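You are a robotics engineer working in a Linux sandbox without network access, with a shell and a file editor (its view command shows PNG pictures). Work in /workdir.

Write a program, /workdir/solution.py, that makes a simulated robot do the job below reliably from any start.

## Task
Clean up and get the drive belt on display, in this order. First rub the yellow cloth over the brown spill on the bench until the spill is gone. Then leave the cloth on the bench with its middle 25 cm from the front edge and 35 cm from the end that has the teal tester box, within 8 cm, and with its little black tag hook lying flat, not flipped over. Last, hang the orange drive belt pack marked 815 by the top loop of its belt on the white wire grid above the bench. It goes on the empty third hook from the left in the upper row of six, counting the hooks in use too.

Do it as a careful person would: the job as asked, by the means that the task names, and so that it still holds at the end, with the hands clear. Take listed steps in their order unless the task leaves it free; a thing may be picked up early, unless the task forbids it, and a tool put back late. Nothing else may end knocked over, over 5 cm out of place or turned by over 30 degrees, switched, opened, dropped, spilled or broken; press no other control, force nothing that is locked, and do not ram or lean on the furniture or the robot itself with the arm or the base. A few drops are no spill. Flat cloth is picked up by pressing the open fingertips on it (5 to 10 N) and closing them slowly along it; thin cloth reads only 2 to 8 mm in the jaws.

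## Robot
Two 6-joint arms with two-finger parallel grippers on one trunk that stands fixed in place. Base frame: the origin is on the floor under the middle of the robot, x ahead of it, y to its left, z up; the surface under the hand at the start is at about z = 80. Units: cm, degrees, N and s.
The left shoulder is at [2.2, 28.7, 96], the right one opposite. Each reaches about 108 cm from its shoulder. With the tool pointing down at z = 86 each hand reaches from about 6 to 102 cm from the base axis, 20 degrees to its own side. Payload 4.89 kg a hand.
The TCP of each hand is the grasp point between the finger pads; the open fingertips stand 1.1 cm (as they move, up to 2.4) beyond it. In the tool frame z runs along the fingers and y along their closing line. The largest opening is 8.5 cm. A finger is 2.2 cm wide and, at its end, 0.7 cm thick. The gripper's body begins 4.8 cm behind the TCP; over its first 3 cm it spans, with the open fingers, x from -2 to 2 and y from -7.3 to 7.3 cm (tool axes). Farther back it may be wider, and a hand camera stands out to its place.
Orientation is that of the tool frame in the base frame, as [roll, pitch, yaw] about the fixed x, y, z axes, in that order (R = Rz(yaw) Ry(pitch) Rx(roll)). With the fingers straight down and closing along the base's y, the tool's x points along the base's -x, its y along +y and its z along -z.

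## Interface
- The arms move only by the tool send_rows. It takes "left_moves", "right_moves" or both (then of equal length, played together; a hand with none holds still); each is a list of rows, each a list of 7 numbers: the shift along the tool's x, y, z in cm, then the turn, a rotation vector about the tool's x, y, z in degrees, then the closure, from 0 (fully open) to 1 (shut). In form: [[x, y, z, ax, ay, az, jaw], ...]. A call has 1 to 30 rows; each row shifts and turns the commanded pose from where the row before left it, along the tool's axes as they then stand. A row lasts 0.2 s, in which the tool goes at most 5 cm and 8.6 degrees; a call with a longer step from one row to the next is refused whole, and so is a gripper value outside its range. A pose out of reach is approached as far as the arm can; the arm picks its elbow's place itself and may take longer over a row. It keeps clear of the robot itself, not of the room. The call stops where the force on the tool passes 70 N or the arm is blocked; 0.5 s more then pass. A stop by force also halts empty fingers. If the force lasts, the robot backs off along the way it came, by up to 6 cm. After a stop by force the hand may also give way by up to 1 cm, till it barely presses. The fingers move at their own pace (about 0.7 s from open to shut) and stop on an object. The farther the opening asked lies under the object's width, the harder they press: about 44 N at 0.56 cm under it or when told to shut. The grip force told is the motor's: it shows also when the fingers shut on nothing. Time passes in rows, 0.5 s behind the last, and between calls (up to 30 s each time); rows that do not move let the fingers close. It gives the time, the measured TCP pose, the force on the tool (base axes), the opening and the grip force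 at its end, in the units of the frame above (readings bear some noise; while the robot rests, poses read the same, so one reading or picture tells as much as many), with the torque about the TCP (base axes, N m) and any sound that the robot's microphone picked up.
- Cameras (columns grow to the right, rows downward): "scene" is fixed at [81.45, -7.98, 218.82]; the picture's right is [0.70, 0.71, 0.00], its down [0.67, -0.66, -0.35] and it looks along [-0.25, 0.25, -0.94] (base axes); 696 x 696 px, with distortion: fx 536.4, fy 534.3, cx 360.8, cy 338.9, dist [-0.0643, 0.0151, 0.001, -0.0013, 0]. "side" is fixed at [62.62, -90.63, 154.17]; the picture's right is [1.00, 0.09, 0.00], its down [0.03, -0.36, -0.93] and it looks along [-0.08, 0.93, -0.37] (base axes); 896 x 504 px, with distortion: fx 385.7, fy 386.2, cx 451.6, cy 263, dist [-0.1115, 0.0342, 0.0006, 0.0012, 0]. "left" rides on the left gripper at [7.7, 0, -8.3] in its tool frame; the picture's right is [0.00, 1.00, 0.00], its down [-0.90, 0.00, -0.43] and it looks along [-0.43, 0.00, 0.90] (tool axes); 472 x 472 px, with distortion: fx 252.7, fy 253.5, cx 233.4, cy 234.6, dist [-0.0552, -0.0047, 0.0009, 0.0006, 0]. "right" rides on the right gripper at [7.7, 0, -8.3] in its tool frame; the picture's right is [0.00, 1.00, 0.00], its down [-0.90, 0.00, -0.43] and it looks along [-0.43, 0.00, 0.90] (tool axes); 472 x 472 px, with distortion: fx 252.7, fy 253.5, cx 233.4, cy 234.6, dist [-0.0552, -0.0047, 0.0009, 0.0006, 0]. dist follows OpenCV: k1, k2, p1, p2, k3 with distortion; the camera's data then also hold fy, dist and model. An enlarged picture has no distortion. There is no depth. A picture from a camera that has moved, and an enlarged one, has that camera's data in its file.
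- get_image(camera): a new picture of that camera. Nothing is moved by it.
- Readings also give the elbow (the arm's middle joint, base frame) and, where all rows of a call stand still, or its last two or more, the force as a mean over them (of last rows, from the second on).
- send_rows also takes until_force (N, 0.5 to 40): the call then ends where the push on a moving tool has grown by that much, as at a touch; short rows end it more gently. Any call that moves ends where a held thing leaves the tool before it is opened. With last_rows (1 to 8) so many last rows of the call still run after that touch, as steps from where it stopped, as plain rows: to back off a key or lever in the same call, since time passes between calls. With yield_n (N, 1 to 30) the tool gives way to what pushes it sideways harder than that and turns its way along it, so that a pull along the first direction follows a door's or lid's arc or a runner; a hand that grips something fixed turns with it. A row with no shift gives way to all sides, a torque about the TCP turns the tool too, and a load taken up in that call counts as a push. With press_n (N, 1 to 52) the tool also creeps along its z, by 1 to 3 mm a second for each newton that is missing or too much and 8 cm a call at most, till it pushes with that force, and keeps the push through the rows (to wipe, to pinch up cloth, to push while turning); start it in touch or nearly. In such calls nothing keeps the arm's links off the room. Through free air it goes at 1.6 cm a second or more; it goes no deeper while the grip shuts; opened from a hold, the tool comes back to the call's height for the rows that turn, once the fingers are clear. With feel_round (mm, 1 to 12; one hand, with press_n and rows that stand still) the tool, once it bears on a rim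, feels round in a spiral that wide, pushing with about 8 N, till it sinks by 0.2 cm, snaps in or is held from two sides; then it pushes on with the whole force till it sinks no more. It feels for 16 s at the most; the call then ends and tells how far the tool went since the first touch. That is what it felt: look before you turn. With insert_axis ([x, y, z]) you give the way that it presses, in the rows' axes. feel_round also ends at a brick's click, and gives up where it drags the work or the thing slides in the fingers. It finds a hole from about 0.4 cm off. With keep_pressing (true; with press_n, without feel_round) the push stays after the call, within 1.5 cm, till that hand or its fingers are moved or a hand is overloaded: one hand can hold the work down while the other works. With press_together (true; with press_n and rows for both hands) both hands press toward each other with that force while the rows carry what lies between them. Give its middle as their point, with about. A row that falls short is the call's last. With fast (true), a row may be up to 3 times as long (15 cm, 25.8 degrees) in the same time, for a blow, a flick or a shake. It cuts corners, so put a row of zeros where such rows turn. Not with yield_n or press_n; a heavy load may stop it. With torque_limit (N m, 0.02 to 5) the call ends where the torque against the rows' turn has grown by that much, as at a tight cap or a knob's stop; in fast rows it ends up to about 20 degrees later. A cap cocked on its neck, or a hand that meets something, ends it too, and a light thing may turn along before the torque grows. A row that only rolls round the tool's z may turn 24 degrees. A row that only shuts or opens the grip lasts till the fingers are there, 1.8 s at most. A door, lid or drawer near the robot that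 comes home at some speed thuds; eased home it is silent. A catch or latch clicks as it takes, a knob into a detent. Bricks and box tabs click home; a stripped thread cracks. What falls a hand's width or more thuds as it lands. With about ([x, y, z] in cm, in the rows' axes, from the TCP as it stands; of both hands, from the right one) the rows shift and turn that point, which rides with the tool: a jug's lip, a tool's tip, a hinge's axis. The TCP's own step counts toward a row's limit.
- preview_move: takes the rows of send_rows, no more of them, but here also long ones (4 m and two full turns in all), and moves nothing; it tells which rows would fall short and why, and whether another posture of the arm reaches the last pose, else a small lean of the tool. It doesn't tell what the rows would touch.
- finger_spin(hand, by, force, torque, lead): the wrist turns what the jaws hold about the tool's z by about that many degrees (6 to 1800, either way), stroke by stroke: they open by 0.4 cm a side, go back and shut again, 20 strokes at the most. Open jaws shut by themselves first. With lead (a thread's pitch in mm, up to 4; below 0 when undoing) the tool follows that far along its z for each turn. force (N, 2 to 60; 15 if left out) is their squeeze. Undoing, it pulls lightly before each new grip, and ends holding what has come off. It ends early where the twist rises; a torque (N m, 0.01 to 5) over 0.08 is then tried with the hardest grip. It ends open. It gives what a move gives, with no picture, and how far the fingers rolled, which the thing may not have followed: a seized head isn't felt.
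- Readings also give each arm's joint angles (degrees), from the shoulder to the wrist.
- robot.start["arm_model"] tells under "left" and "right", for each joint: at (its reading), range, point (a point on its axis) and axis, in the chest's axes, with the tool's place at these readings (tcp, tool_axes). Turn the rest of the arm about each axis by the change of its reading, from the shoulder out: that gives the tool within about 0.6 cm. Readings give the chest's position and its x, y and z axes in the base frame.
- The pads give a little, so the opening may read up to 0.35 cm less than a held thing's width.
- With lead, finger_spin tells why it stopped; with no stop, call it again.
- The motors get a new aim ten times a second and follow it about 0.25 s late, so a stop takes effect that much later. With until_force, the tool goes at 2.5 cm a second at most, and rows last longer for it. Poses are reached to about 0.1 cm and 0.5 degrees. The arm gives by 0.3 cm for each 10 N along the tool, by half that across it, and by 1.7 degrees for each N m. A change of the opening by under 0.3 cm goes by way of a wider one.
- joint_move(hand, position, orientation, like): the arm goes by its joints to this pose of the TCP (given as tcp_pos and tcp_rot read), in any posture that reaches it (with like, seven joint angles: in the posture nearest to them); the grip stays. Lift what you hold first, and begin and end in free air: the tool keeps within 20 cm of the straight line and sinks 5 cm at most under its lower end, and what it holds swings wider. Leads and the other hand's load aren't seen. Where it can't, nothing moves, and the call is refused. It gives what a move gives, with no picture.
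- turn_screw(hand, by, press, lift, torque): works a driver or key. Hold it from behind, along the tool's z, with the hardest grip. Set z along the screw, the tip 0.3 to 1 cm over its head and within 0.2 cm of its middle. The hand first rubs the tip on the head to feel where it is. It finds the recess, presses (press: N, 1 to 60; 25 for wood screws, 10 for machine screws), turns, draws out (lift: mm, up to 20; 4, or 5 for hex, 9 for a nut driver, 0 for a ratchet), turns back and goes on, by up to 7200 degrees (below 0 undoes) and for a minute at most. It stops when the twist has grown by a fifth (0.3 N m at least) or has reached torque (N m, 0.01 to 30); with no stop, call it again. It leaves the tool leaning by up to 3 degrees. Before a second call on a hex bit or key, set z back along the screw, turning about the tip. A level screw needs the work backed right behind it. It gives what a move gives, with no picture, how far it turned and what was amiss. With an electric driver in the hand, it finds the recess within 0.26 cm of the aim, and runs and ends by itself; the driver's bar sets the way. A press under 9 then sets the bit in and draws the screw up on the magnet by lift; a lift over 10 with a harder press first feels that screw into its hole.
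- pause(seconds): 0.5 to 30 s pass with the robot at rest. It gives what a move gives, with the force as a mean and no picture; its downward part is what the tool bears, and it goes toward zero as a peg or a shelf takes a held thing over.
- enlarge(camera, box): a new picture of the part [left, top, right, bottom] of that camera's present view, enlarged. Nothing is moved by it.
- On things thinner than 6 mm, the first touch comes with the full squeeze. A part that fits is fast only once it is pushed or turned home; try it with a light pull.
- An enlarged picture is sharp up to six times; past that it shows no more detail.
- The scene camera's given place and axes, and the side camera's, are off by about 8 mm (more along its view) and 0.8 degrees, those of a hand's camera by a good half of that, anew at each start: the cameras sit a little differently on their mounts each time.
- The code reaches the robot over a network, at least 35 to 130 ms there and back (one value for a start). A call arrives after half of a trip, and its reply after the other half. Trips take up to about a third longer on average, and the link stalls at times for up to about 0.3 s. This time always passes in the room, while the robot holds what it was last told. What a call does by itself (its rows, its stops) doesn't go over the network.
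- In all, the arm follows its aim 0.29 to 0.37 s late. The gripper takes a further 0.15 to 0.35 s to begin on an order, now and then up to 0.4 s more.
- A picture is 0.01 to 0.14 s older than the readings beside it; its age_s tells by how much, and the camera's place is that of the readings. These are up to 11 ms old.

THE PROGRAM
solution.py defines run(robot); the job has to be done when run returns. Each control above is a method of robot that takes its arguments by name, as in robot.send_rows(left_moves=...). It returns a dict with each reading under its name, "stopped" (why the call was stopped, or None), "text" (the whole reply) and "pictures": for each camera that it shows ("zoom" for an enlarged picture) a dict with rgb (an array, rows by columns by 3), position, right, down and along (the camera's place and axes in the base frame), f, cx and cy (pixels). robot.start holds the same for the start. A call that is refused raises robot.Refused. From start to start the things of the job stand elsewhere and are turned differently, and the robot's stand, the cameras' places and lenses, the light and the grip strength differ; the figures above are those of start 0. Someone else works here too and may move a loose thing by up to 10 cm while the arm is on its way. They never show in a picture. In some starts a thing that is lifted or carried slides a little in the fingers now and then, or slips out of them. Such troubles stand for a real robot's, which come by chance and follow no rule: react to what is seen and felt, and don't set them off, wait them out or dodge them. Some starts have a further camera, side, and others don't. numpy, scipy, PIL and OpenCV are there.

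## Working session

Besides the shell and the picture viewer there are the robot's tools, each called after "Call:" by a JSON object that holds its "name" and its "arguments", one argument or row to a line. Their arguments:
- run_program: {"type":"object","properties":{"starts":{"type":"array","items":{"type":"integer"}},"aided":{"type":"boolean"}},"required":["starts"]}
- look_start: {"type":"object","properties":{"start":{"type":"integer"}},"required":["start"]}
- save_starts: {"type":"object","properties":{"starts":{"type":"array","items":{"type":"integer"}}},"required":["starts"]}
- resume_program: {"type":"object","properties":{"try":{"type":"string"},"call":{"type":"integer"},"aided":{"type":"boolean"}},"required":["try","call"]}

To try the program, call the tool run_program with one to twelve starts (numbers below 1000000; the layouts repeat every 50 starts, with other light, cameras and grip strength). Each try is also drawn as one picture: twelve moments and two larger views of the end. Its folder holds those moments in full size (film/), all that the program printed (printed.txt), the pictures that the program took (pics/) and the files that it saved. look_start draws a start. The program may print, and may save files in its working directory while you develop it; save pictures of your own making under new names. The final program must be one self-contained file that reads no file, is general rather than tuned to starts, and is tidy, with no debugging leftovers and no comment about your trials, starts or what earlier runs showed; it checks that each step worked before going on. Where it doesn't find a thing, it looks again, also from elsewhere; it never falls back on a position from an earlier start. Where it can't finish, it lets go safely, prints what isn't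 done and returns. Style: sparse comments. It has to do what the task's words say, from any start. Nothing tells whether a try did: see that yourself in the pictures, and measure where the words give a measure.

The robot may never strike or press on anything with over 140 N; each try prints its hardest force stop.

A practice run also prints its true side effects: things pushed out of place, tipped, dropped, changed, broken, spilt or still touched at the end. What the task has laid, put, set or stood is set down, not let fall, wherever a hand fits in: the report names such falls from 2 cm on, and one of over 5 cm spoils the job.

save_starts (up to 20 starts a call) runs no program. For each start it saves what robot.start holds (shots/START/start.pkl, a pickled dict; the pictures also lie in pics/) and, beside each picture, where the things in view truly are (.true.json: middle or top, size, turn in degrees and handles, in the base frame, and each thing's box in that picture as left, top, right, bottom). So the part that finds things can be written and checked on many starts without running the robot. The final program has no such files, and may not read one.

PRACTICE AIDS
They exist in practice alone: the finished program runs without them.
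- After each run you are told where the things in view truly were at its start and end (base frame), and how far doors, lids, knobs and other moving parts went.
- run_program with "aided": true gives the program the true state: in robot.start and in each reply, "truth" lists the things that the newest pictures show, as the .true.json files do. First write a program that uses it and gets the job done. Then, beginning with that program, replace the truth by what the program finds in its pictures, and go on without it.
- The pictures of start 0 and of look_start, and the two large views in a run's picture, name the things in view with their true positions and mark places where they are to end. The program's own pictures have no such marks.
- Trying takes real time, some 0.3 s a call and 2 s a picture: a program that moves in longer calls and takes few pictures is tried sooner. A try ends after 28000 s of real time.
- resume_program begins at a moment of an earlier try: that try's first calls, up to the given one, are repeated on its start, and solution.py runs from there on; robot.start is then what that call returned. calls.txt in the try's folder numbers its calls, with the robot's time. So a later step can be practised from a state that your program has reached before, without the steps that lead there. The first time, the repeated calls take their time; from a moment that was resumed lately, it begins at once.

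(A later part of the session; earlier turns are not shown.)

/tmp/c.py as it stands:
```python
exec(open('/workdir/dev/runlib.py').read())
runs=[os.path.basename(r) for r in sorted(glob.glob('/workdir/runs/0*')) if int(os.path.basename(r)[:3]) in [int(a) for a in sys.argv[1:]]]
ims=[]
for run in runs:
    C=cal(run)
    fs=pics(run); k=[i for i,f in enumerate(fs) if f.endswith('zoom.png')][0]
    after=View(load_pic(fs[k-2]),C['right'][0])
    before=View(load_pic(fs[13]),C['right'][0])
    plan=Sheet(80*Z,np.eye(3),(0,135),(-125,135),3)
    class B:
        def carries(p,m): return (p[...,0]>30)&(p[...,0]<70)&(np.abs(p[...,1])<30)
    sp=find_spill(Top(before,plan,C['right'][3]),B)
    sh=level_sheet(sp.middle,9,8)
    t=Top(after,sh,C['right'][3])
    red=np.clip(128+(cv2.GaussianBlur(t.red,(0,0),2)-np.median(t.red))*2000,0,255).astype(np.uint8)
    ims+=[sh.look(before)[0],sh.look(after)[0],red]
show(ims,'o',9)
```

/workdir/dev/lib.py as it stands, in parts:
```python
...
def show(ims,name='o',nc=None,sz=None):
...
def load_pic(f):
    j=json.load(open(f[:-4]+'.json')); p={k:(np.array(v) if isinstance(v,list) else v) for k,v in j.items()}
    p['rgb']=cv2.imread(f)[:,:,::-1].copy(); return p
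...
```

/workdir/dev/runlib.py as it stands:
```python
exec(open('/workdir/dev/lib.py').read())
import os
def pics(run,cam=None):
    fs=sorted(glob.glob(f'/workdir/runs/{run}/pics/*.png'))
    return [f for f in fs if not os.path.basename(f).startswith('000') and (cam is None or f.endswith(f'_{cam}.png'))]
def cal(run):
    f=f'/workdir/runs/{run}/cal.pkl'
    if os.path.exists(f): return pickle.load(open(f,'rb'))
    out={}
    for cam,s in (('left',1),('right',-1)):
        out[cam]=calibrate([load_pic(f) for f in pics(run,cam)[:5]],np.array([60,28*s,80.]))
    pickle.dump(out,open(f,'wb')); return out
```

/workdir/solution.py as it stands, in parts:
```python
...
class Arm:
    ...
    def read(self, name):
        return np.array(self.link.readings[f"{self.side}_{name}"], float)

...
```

```bash
cd /workdir && for r in runs/033_*; do echo -n "$r "; ls $r/pics/*.png | grep -v 000_ | sed 's/.*_//; s/.png//' | cut -c1 | tr -d '\n'; echo; done; python /tmp/c.py 33 && cp out/o.png out/spills_033.png && cat > /tmp/g.py <<'EOF'
exec(open('/workdir/dev/runlib.py').read())
ims=[]
for r in sorted(glob.glob('/workdir/runs/033_*')):
    f=[f for f in pics(os.path.basename(r)) if f.endswith('zoom.png')][-1]
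    ims.append(np.ascontiguousarray(load_pic(f)['rgb'][::-1,::-1]))
show(ims,'hang_033',4,330)
EOF
python /tmp/g.py; cmp solution.py runs/033_start203/solution.py && echo same
```

```text
runs/033_start201 lllllrrrrrlllrrrrrrrrrrrrzllrrzzzzzlzzzzzzr
runs/033_start203 lllllrrrrrlllrrrrrrrrrrrrzllrrzzzzzllzlzzzzzzzzzr
runs/033_start204 lllllrrrrrlllrrrrrrrrrrrrzllrrzzzzzlzzzzzzr
runs/033_start218 lllllrrrrrlllrrrrrrrrrrrrzllrrzzzzzlzzzzzzzzr
runs/033_start225 lllllrrrrrlllrrrrrrrrrrrrzllrrzzzzzlzzzzzzr
runs/033_start237 lllllrrrrrlllrrrrrrrrrrrrzllrrzzzzzlzzzzzzzr
runs/033_start243 lllllrrrrrlllrrrrrrrrrrrrzllrrzzzzzlzzzzzzr
runs/033_start248 lllllrrrrrlllrrrrrrrrrrrrzllrrzzzzzlzzzzzzzr
runs/033_start249 lllllrrrrrlllrrrrrrrrrrrrzllrrzzzzzllzlzzzzzzzr
runs/033_start253 lllllrrrrrlllrrrrrrrrrrrrzllrrzzzzzllzllzlzzzzzzr
runs/033_start258 lllllrrrrrlllrrrrrrrrrrrrzllrrzzzzzllzlzzzzzzzr
runs/033_start262 lllllrrrrrlllrrrrrrrrrrrrzllrrzzzzzlzzzzzzzr
same
```

View /workdir/out/spills_033.png

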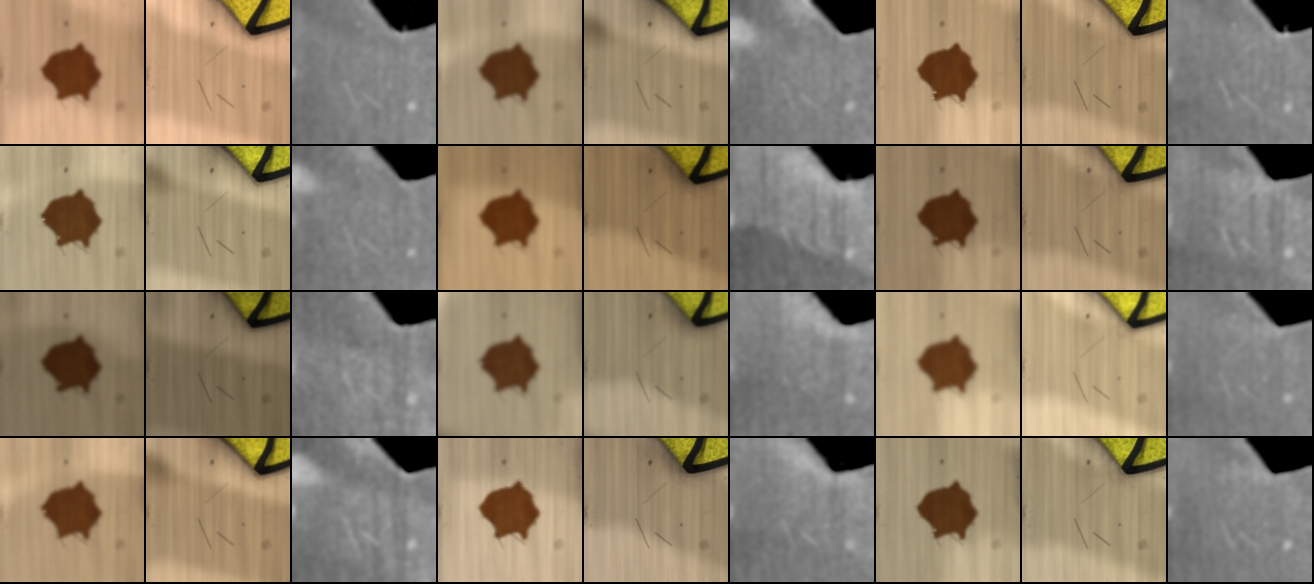

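View /workdir/out/hang_033.png

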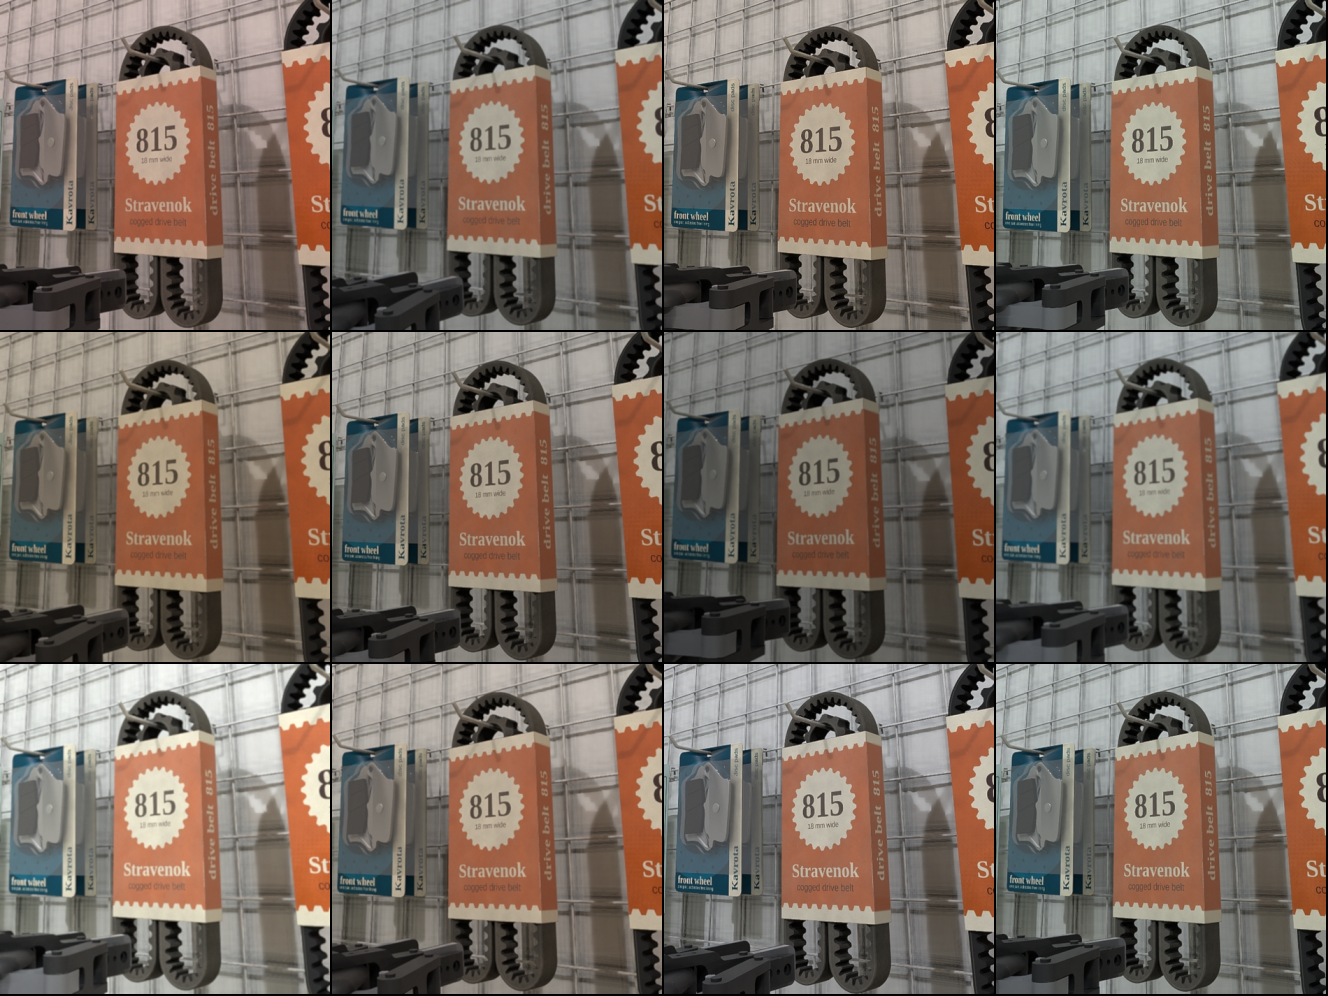

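Call:
{"name": "run_program", "arguments": {
  "starts": [102,105,106,107,109]
}}

```text
start 102: the program ran to its end; ended at 281 s after 141 calls; force stops 0; side effects: none; picture: runs/034_start102/film.png
truly, at the start (base frame, cm): microfibre cloth middle [69.0, -11.0, 80.5]; bench top top [65.0, 15.0, 80.0], turned -180.0 degrees; 815 drive belt pack middle [59.9, 28.0, 81.1], turned -1.0 degrees; third upper bench hook top [98.0, 22.5, 143.0], turned -90.0 degrees
truly, at the end (base frame, cm): microfibre cloth middle [50.6, -26.8, 80.5]; bench top top [65.0, 15.0, 80.0], turned -180.0 degrees; 815 drive belt pack middle [97.5, 22.5, 134.5], turned -90.0 degrees; third upper bench hook top [98.0, 22.5, 143.0], turned -90.0 degrees; front brake pad pack middle [56.7, 45.7, 80.5], turned -87.0 degrees; indicator bulb middle [65.0, -47.6, 83.2], turned -180.0 degrees; indicator bulb middle [65.0, -51.1, 83.2], turned -180.0 degrees; cloth hook middle [60.4, -42.8, 80.2], turned -52.0 degrees; blackened bulb middle [65.0, -54.6, 83.2], turned -180.0 degrees; bearing pack middle [55.9, 60.9, 80.6], turned -93.0 degrees; bulb rack middle [65.0, -53.0, 81.2], turned 180.0 degrees
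truly, parts that move: tester power switch turns from -12 (shut) to 12 (open) degrees: -12 at the start, -12 to -12 on the way, -12 at the end; test button slides from 0 (shut) to 4 (open) mm: -0 at the start, -0 to -0 on the way, -0 at the end; degreaser spray bottle trigger turns from 0 (shut) to 20 (open) degrees: -0 at the start, -0 to -0 on the way, -0 at the end
spill: 0.0 of 32 cm2 left, 0% hidden
tag: fits 0.92 face up, 0.69 flipped
cloth: 2.4 cm from its place
pack: hangs on the hook, 4.4 cm behind its tip
finished

start 105: the program ran to its end; ended at 301 s after 153 calls; force stops 0; side effects: none; picture: runs/034_start105/film.png
truly, at the start (base frame, cm): microfibre cloth middle [69.0, -11.0, 80.5]; bench top top [65.0, 15.0, 80.0], turned -180.0 degrees; 815 drive belt pack middle [57.1, 22.0, 81.1], turned -123.0 degrees; third upper bench hook top [98.0, 22.5, 143.0], turned -90.0 degrees
truly, at the end (base frame, cm): microfibre cloth middle [49.7, -26.9, 80.6]; bench top top [65.0, 15.0, 80.0], turned -180.0 degrees; 815 drive belt pack middle [97.5, 22.5, 134.5], turned -90.0 degrees; third upper bench hook top [98.0, 22.5, 143.0], turned -90.0 degrees; front brake pad pack middle [54.3, 45.7, 80.5], turned -87.0 degrees; indicator bulb middle [65.0, -47.6, 83.2], turned -180.0 degrees; cloth hook middle [59.3, -43.5, 80.2], turned -60.0 degrees; indicator bulb middle [65.0, -51.1, 83.2], turned -180.0 degrees; blackened bulb middle [65.0, -54.6, 83.2], turned -180.0 degrees; bearing pack middle [53.5, 60.9, 80.6], turned -93.0 degrees; bulb rack middle [65.0, -53.0, 81.2], turned 180.0 degrees
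truly, parts that move: tester power switch turns from -12 (shut) to 12 (open) degrees: -12 at the start, -12 to -12 on the way, -12 at the end; test button slides from 0 (shut) to 4 (open) mm: -0 at the start, -0 to -0 on the way, -0 at the end; degreaser spray bottle trigger turns from 0 (shut) to 20 (open) degrees: -0 at the start, -0 to -0 on the way, -0 at the end; sundries drawer slides from 0 (shut) to 330 (open) mm: 0 at the start, 0 to 0 on the way, 0 at the end
spill: 0.0 of 33 cm2 left, 0% hidden
tag: fits 0.96 face up, 0.70 flipped
cloth: 2.2 cm from its place
pack: hangs on the hook, 4.4 cm behind its tip
finished

start 106: the program ran to its end; ended at 346 s after 180 calls; force stops 0; side effects: none; picture: runs/034_start106/film.png
truly, at the start (base frame, cm): microfibre cloth middle [69.0, -16.0, 80.5]; bench top top [65.0, 10.0, 80.0], turned -180.0 degrees; 815 drive belt pack middle [54.8, 21.9, 81.1], turned 105.0 degrees; third upper bench hook top [98.0, 17.5, 143.0], turned -90.0 degrees; front brake pad pack middle [53.6, 40.7, 80.5], turned -87.0 degrees
truly, at the end (base frame, cm): microfibre cloth middle [50.3, -32.0, 80.5]; bench top top [65.0, 10.0, 80.0], turned -180.0 degrees; 815 drive belt pack middle [97.6, 17.5, 134.5], turned -90.0 degrees; third upper bench hook top [98.0, 17.5, 143.0], turned -90.0 degrees; front brake pad pack middle [53.6, 40.7, 80.5], turned -87.0 degrees; bearing pack middle [52.8, 55.9, 80.6], turned -93.0 degrees; indicator bulb middle [65.0, -52.6, 83.2], turned -180.0 degrees; cloth hook middle [60.1, -48.0, 80.2], turned -52.0 degrees; indicator bulb middle [65.0, -56.1, 83.2], turned -180.0 degrees; blackened bulb middle [65.0, -59.6, 83.2], turned -180.0 degrees
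truly, parts that move: parts scale tare button slides from 0 (shut) to 2 (open) mm: -0 at the start, -0 to -0 on the way, -0 at the end; tester power switch turns from -12 (shut) to 12 (open) degrees: -12 at the start, -12 to -12 on the way, -12 at the end; test button slides from 0 (shut) to 4 (open) mm: -0 at the start, -0 to -0 on the way, -0 at the end; degreaser spray bottle trigger turns from 0 (shut) to 20 (open) degrees: -0 at the start, -0 to -0 on the way, -0 at the end; plugs drawer slides from 0 (shut) to 330 (open) mm: 0 at the start, 0 to 0 on the way, 0 at the end; brakes drawer slides from 0 (shut) to 330 (open) mm: 0 at the start, 0 to 0 on the way, 0 at the end
spill: 0.0 of 32 cm2 left, 0% hidden
tag: fits 0.93 face up, 0.69 flipped
cloth: 2.2 cm from its place
the pack slipped out of the fingers
the pack slipped out of the fingers
pack: hangs on the hook, 4.5 cm behind its tip
finished

start 107: the program ran to its end; ended at 273 s after 138 calls; force stops 0; side effects: none; picture: runs/034_start107/film.png
truly, at the start (base frame, cm): microfibre cloth middle [64.0, -11.0, 80.5]; bench top top [60.0, 15.0, 80.0], turned -180.0 degrees; 815 drive belt pack middle [51.3, 24.9, 81.1], turned 20.0 degrees; third upper bench hook top [93.0, 22.5, 143.0], turned -90.0 degrees; front brake pad pack middle [91.9, 37.7, 136.3], turned -88.0 degrees; hand grip pack middle [94.0, -22.5, 133.7], turned -90.0 degrees; indicator bulb middle [60.0, -47.6, 83.2], turned -180.0 degrees; rear brake pad pack middle [91.9, 37.7, 106.3], turned -87.0 degrees
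truly, at the end (base frame, cm): microfibre cloth middle [45.5, -27.0, 80.6]; bench top top [60.0, 15.0, 80.0], turned -180.0 degrees; 815 drive belt pack middle [92.3, 22.5, 134.5], turned -90.0 degrees; third upper bench hook top [93.0, 22.5, 143.0], turned -90.0 degrees; indicator bulb middle [60.0, -47.6, 83.2], turned -180.0 degrees; front brake pad pack middle [48.6, 45.7, 80.5], turned -87.0 degrees; indicator bulb middle [60.0, -51.1, 83.2], turned -180.0 degrees; cloth hook middle [55.9, -42.5, 80.2], turned -52.0 degrees; blackened bulb middle [60.0, -54.6, 83.2], turned -180.0 degrees; bulb rack middle [60.0, -53.0, 81.2], turned 180.0 degrees; bearing pack middle [47.8, 60.9, 80.6], turned -93.0 degrees
truly, parts that move: plugs drawer slides from 0 (shut) to 330 (open) mm: 0 at the start, 0 to 0 on the way, 0 at the end; sundries drawer slides from 0 (shut) to 330 (open) mm: 0 at the start, 0 to 0 on the way, 0 at the end; tester power switch turns from -12 (shut) to 12 (open) degrees: -12 at the start, -12 to -12 on the way, -12 at the end; degreaser spray bottle trigger turns from 0 (shut) to 20 (open) degrees: -0 at the start, -0 to -0 on the way, -0 at the end; test button slides from 0 (shut) to 4 (open) mm: -0 at the start, -0 to -0 on the way, -0 at the end
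spill: 0.0 of 31 cm2 left, 0% hidden
tag: fits 0.93 face up, 0.68 flipped
cloth: 2.3 cm from its place
pack: hangs on the hook, 4.3 cm behind its tip
finished

start 109: the program ran to its end; ended at 271 s after 139 calls; force stops 0; side effects: none; picture: runs/034_start109/film.png
truly, at the start (base frame, cm): microfibre cloth middle [69.0, -11.0, 80.5]; bench top top [65.0, 15.0, 80.0], turned -180.0 degrees; 815 drive belt pack middle [54.2, 25.9, 81.1], turned -130.0 degrees; third upper bench hook top [98.0, 22.5, 143.0], turned -90.0 degrees
truly, at the end (base frame, cm): microfibre cloth middle [50.0, -27.2, 80.6]; bench top top [65.0, 15.0, 80.0], turned -180.0 degrees; 815 drive belt pack middle [97.6, 22.5, 134.5], turned -89.0 degrees; third upper bench hook top [98.0, 22.5, 143.0], turned -90.0 degrees; indicator bulb middle [65.0, -47.6, 83.2], turned -180.0 degrees; front brake pad pack middle [57.7, 45.7, 80.5], turned -87.0 degrees; indicator bulb middle [65.0, -51.1, 83.2], turned -180.0 degrees; cloth hook middle [60.5, -43.0, 80.2], turned -52.0 degrees; blackened bulb middle [65.0, -54.6, 83.2], turned -180.0 degrees; bulb rack middle [65.0, -53.0, 81.2], turned 180.0 degrees; bearing pack middle [56.9, 60.9, 80.6], turned -93.0 degrees
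truly, parts that move: tester power switch turns from -12 (shut) to 12 (open) degrees: -12 at the start, -12 to -12 on the way, -12 at the end; test button slides from 0 (shut) to 4 (open) mm: -0 at the start, -0 to -0 on the way, -0 at the end; degreaser spray bottle trigger turns from 0 (shut) to 20 (open) degrees: -0 at the start, -0 to -0 on the way, -0 at the end
spill: 0.0 of 32 cm2 left, 0% hidden
tag: fits 0.93 face up, 0.68 flipped
cloth: 1.8 cm from its place
pack: hangs on the hook, 4.6 cm behind its tip
finished
```

```bash
cd /workdir && cmp solution.py out/solution_clean_033.py && echo same && python -m py_compile solution.py && wc -l solution.py && grep -n "open(\|truth\|imwrite\|pickle" solution.py; cat /tmp/c.py; python /tmp/c.py 34; ls
```

```text
same
1264 solution.py
exec(open('/workdir/dev/runlib.py').read())
runs=[os.path.basename(r) for r in sorted(glob.glob('/workdir/runs/0*')) if int(os.path.basename(r)[:3]) in [int(a) for a in sys.argv[1:]]]
ims=[]
for run in runs:
    C=cal(run)
    fs=pics(run); k=[i for i,f in enumerate(fs) if f.endswith('zoom.png')][0]
    after=View(load_pic(fs[k-2]),C['right'][0])
    before=View(load_pic(fs[13]),C['right'][0])
    plan=Sheet(80*Z,np.eye(3),(0,135),(-125,135),3)
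    class B:
        def carries(p,m): return (p[...,0]>30)&(p[...,0]<70)&(np.abs(p[...,1])<30)
    sp=find_spill(Top(before,plan,C['right'][3]),B)
    sh=level_sheet(sp.middle,9,8)
    t=Top(after,sh,C['right'][3])
    red=np.clip(128+(cv2.GaussianBlur(t.red,(0,0),2)-np.median(t.red))*2000,0,255).astype(np.uint8)
    ims+=[sh.look(before)[0],sh.look(after)[0],red]
show(ims,'o',9)
__pycache__
dev
out
pics
runs
shots
solution.py
src
start0
```

View /workdir/out/o.png

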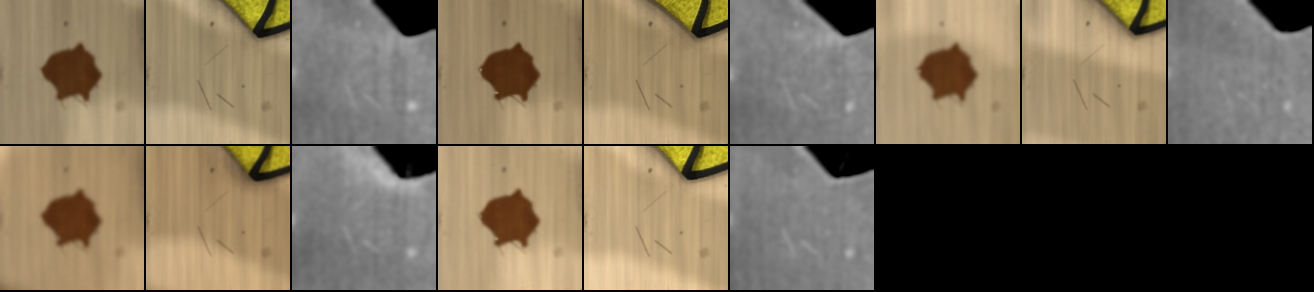

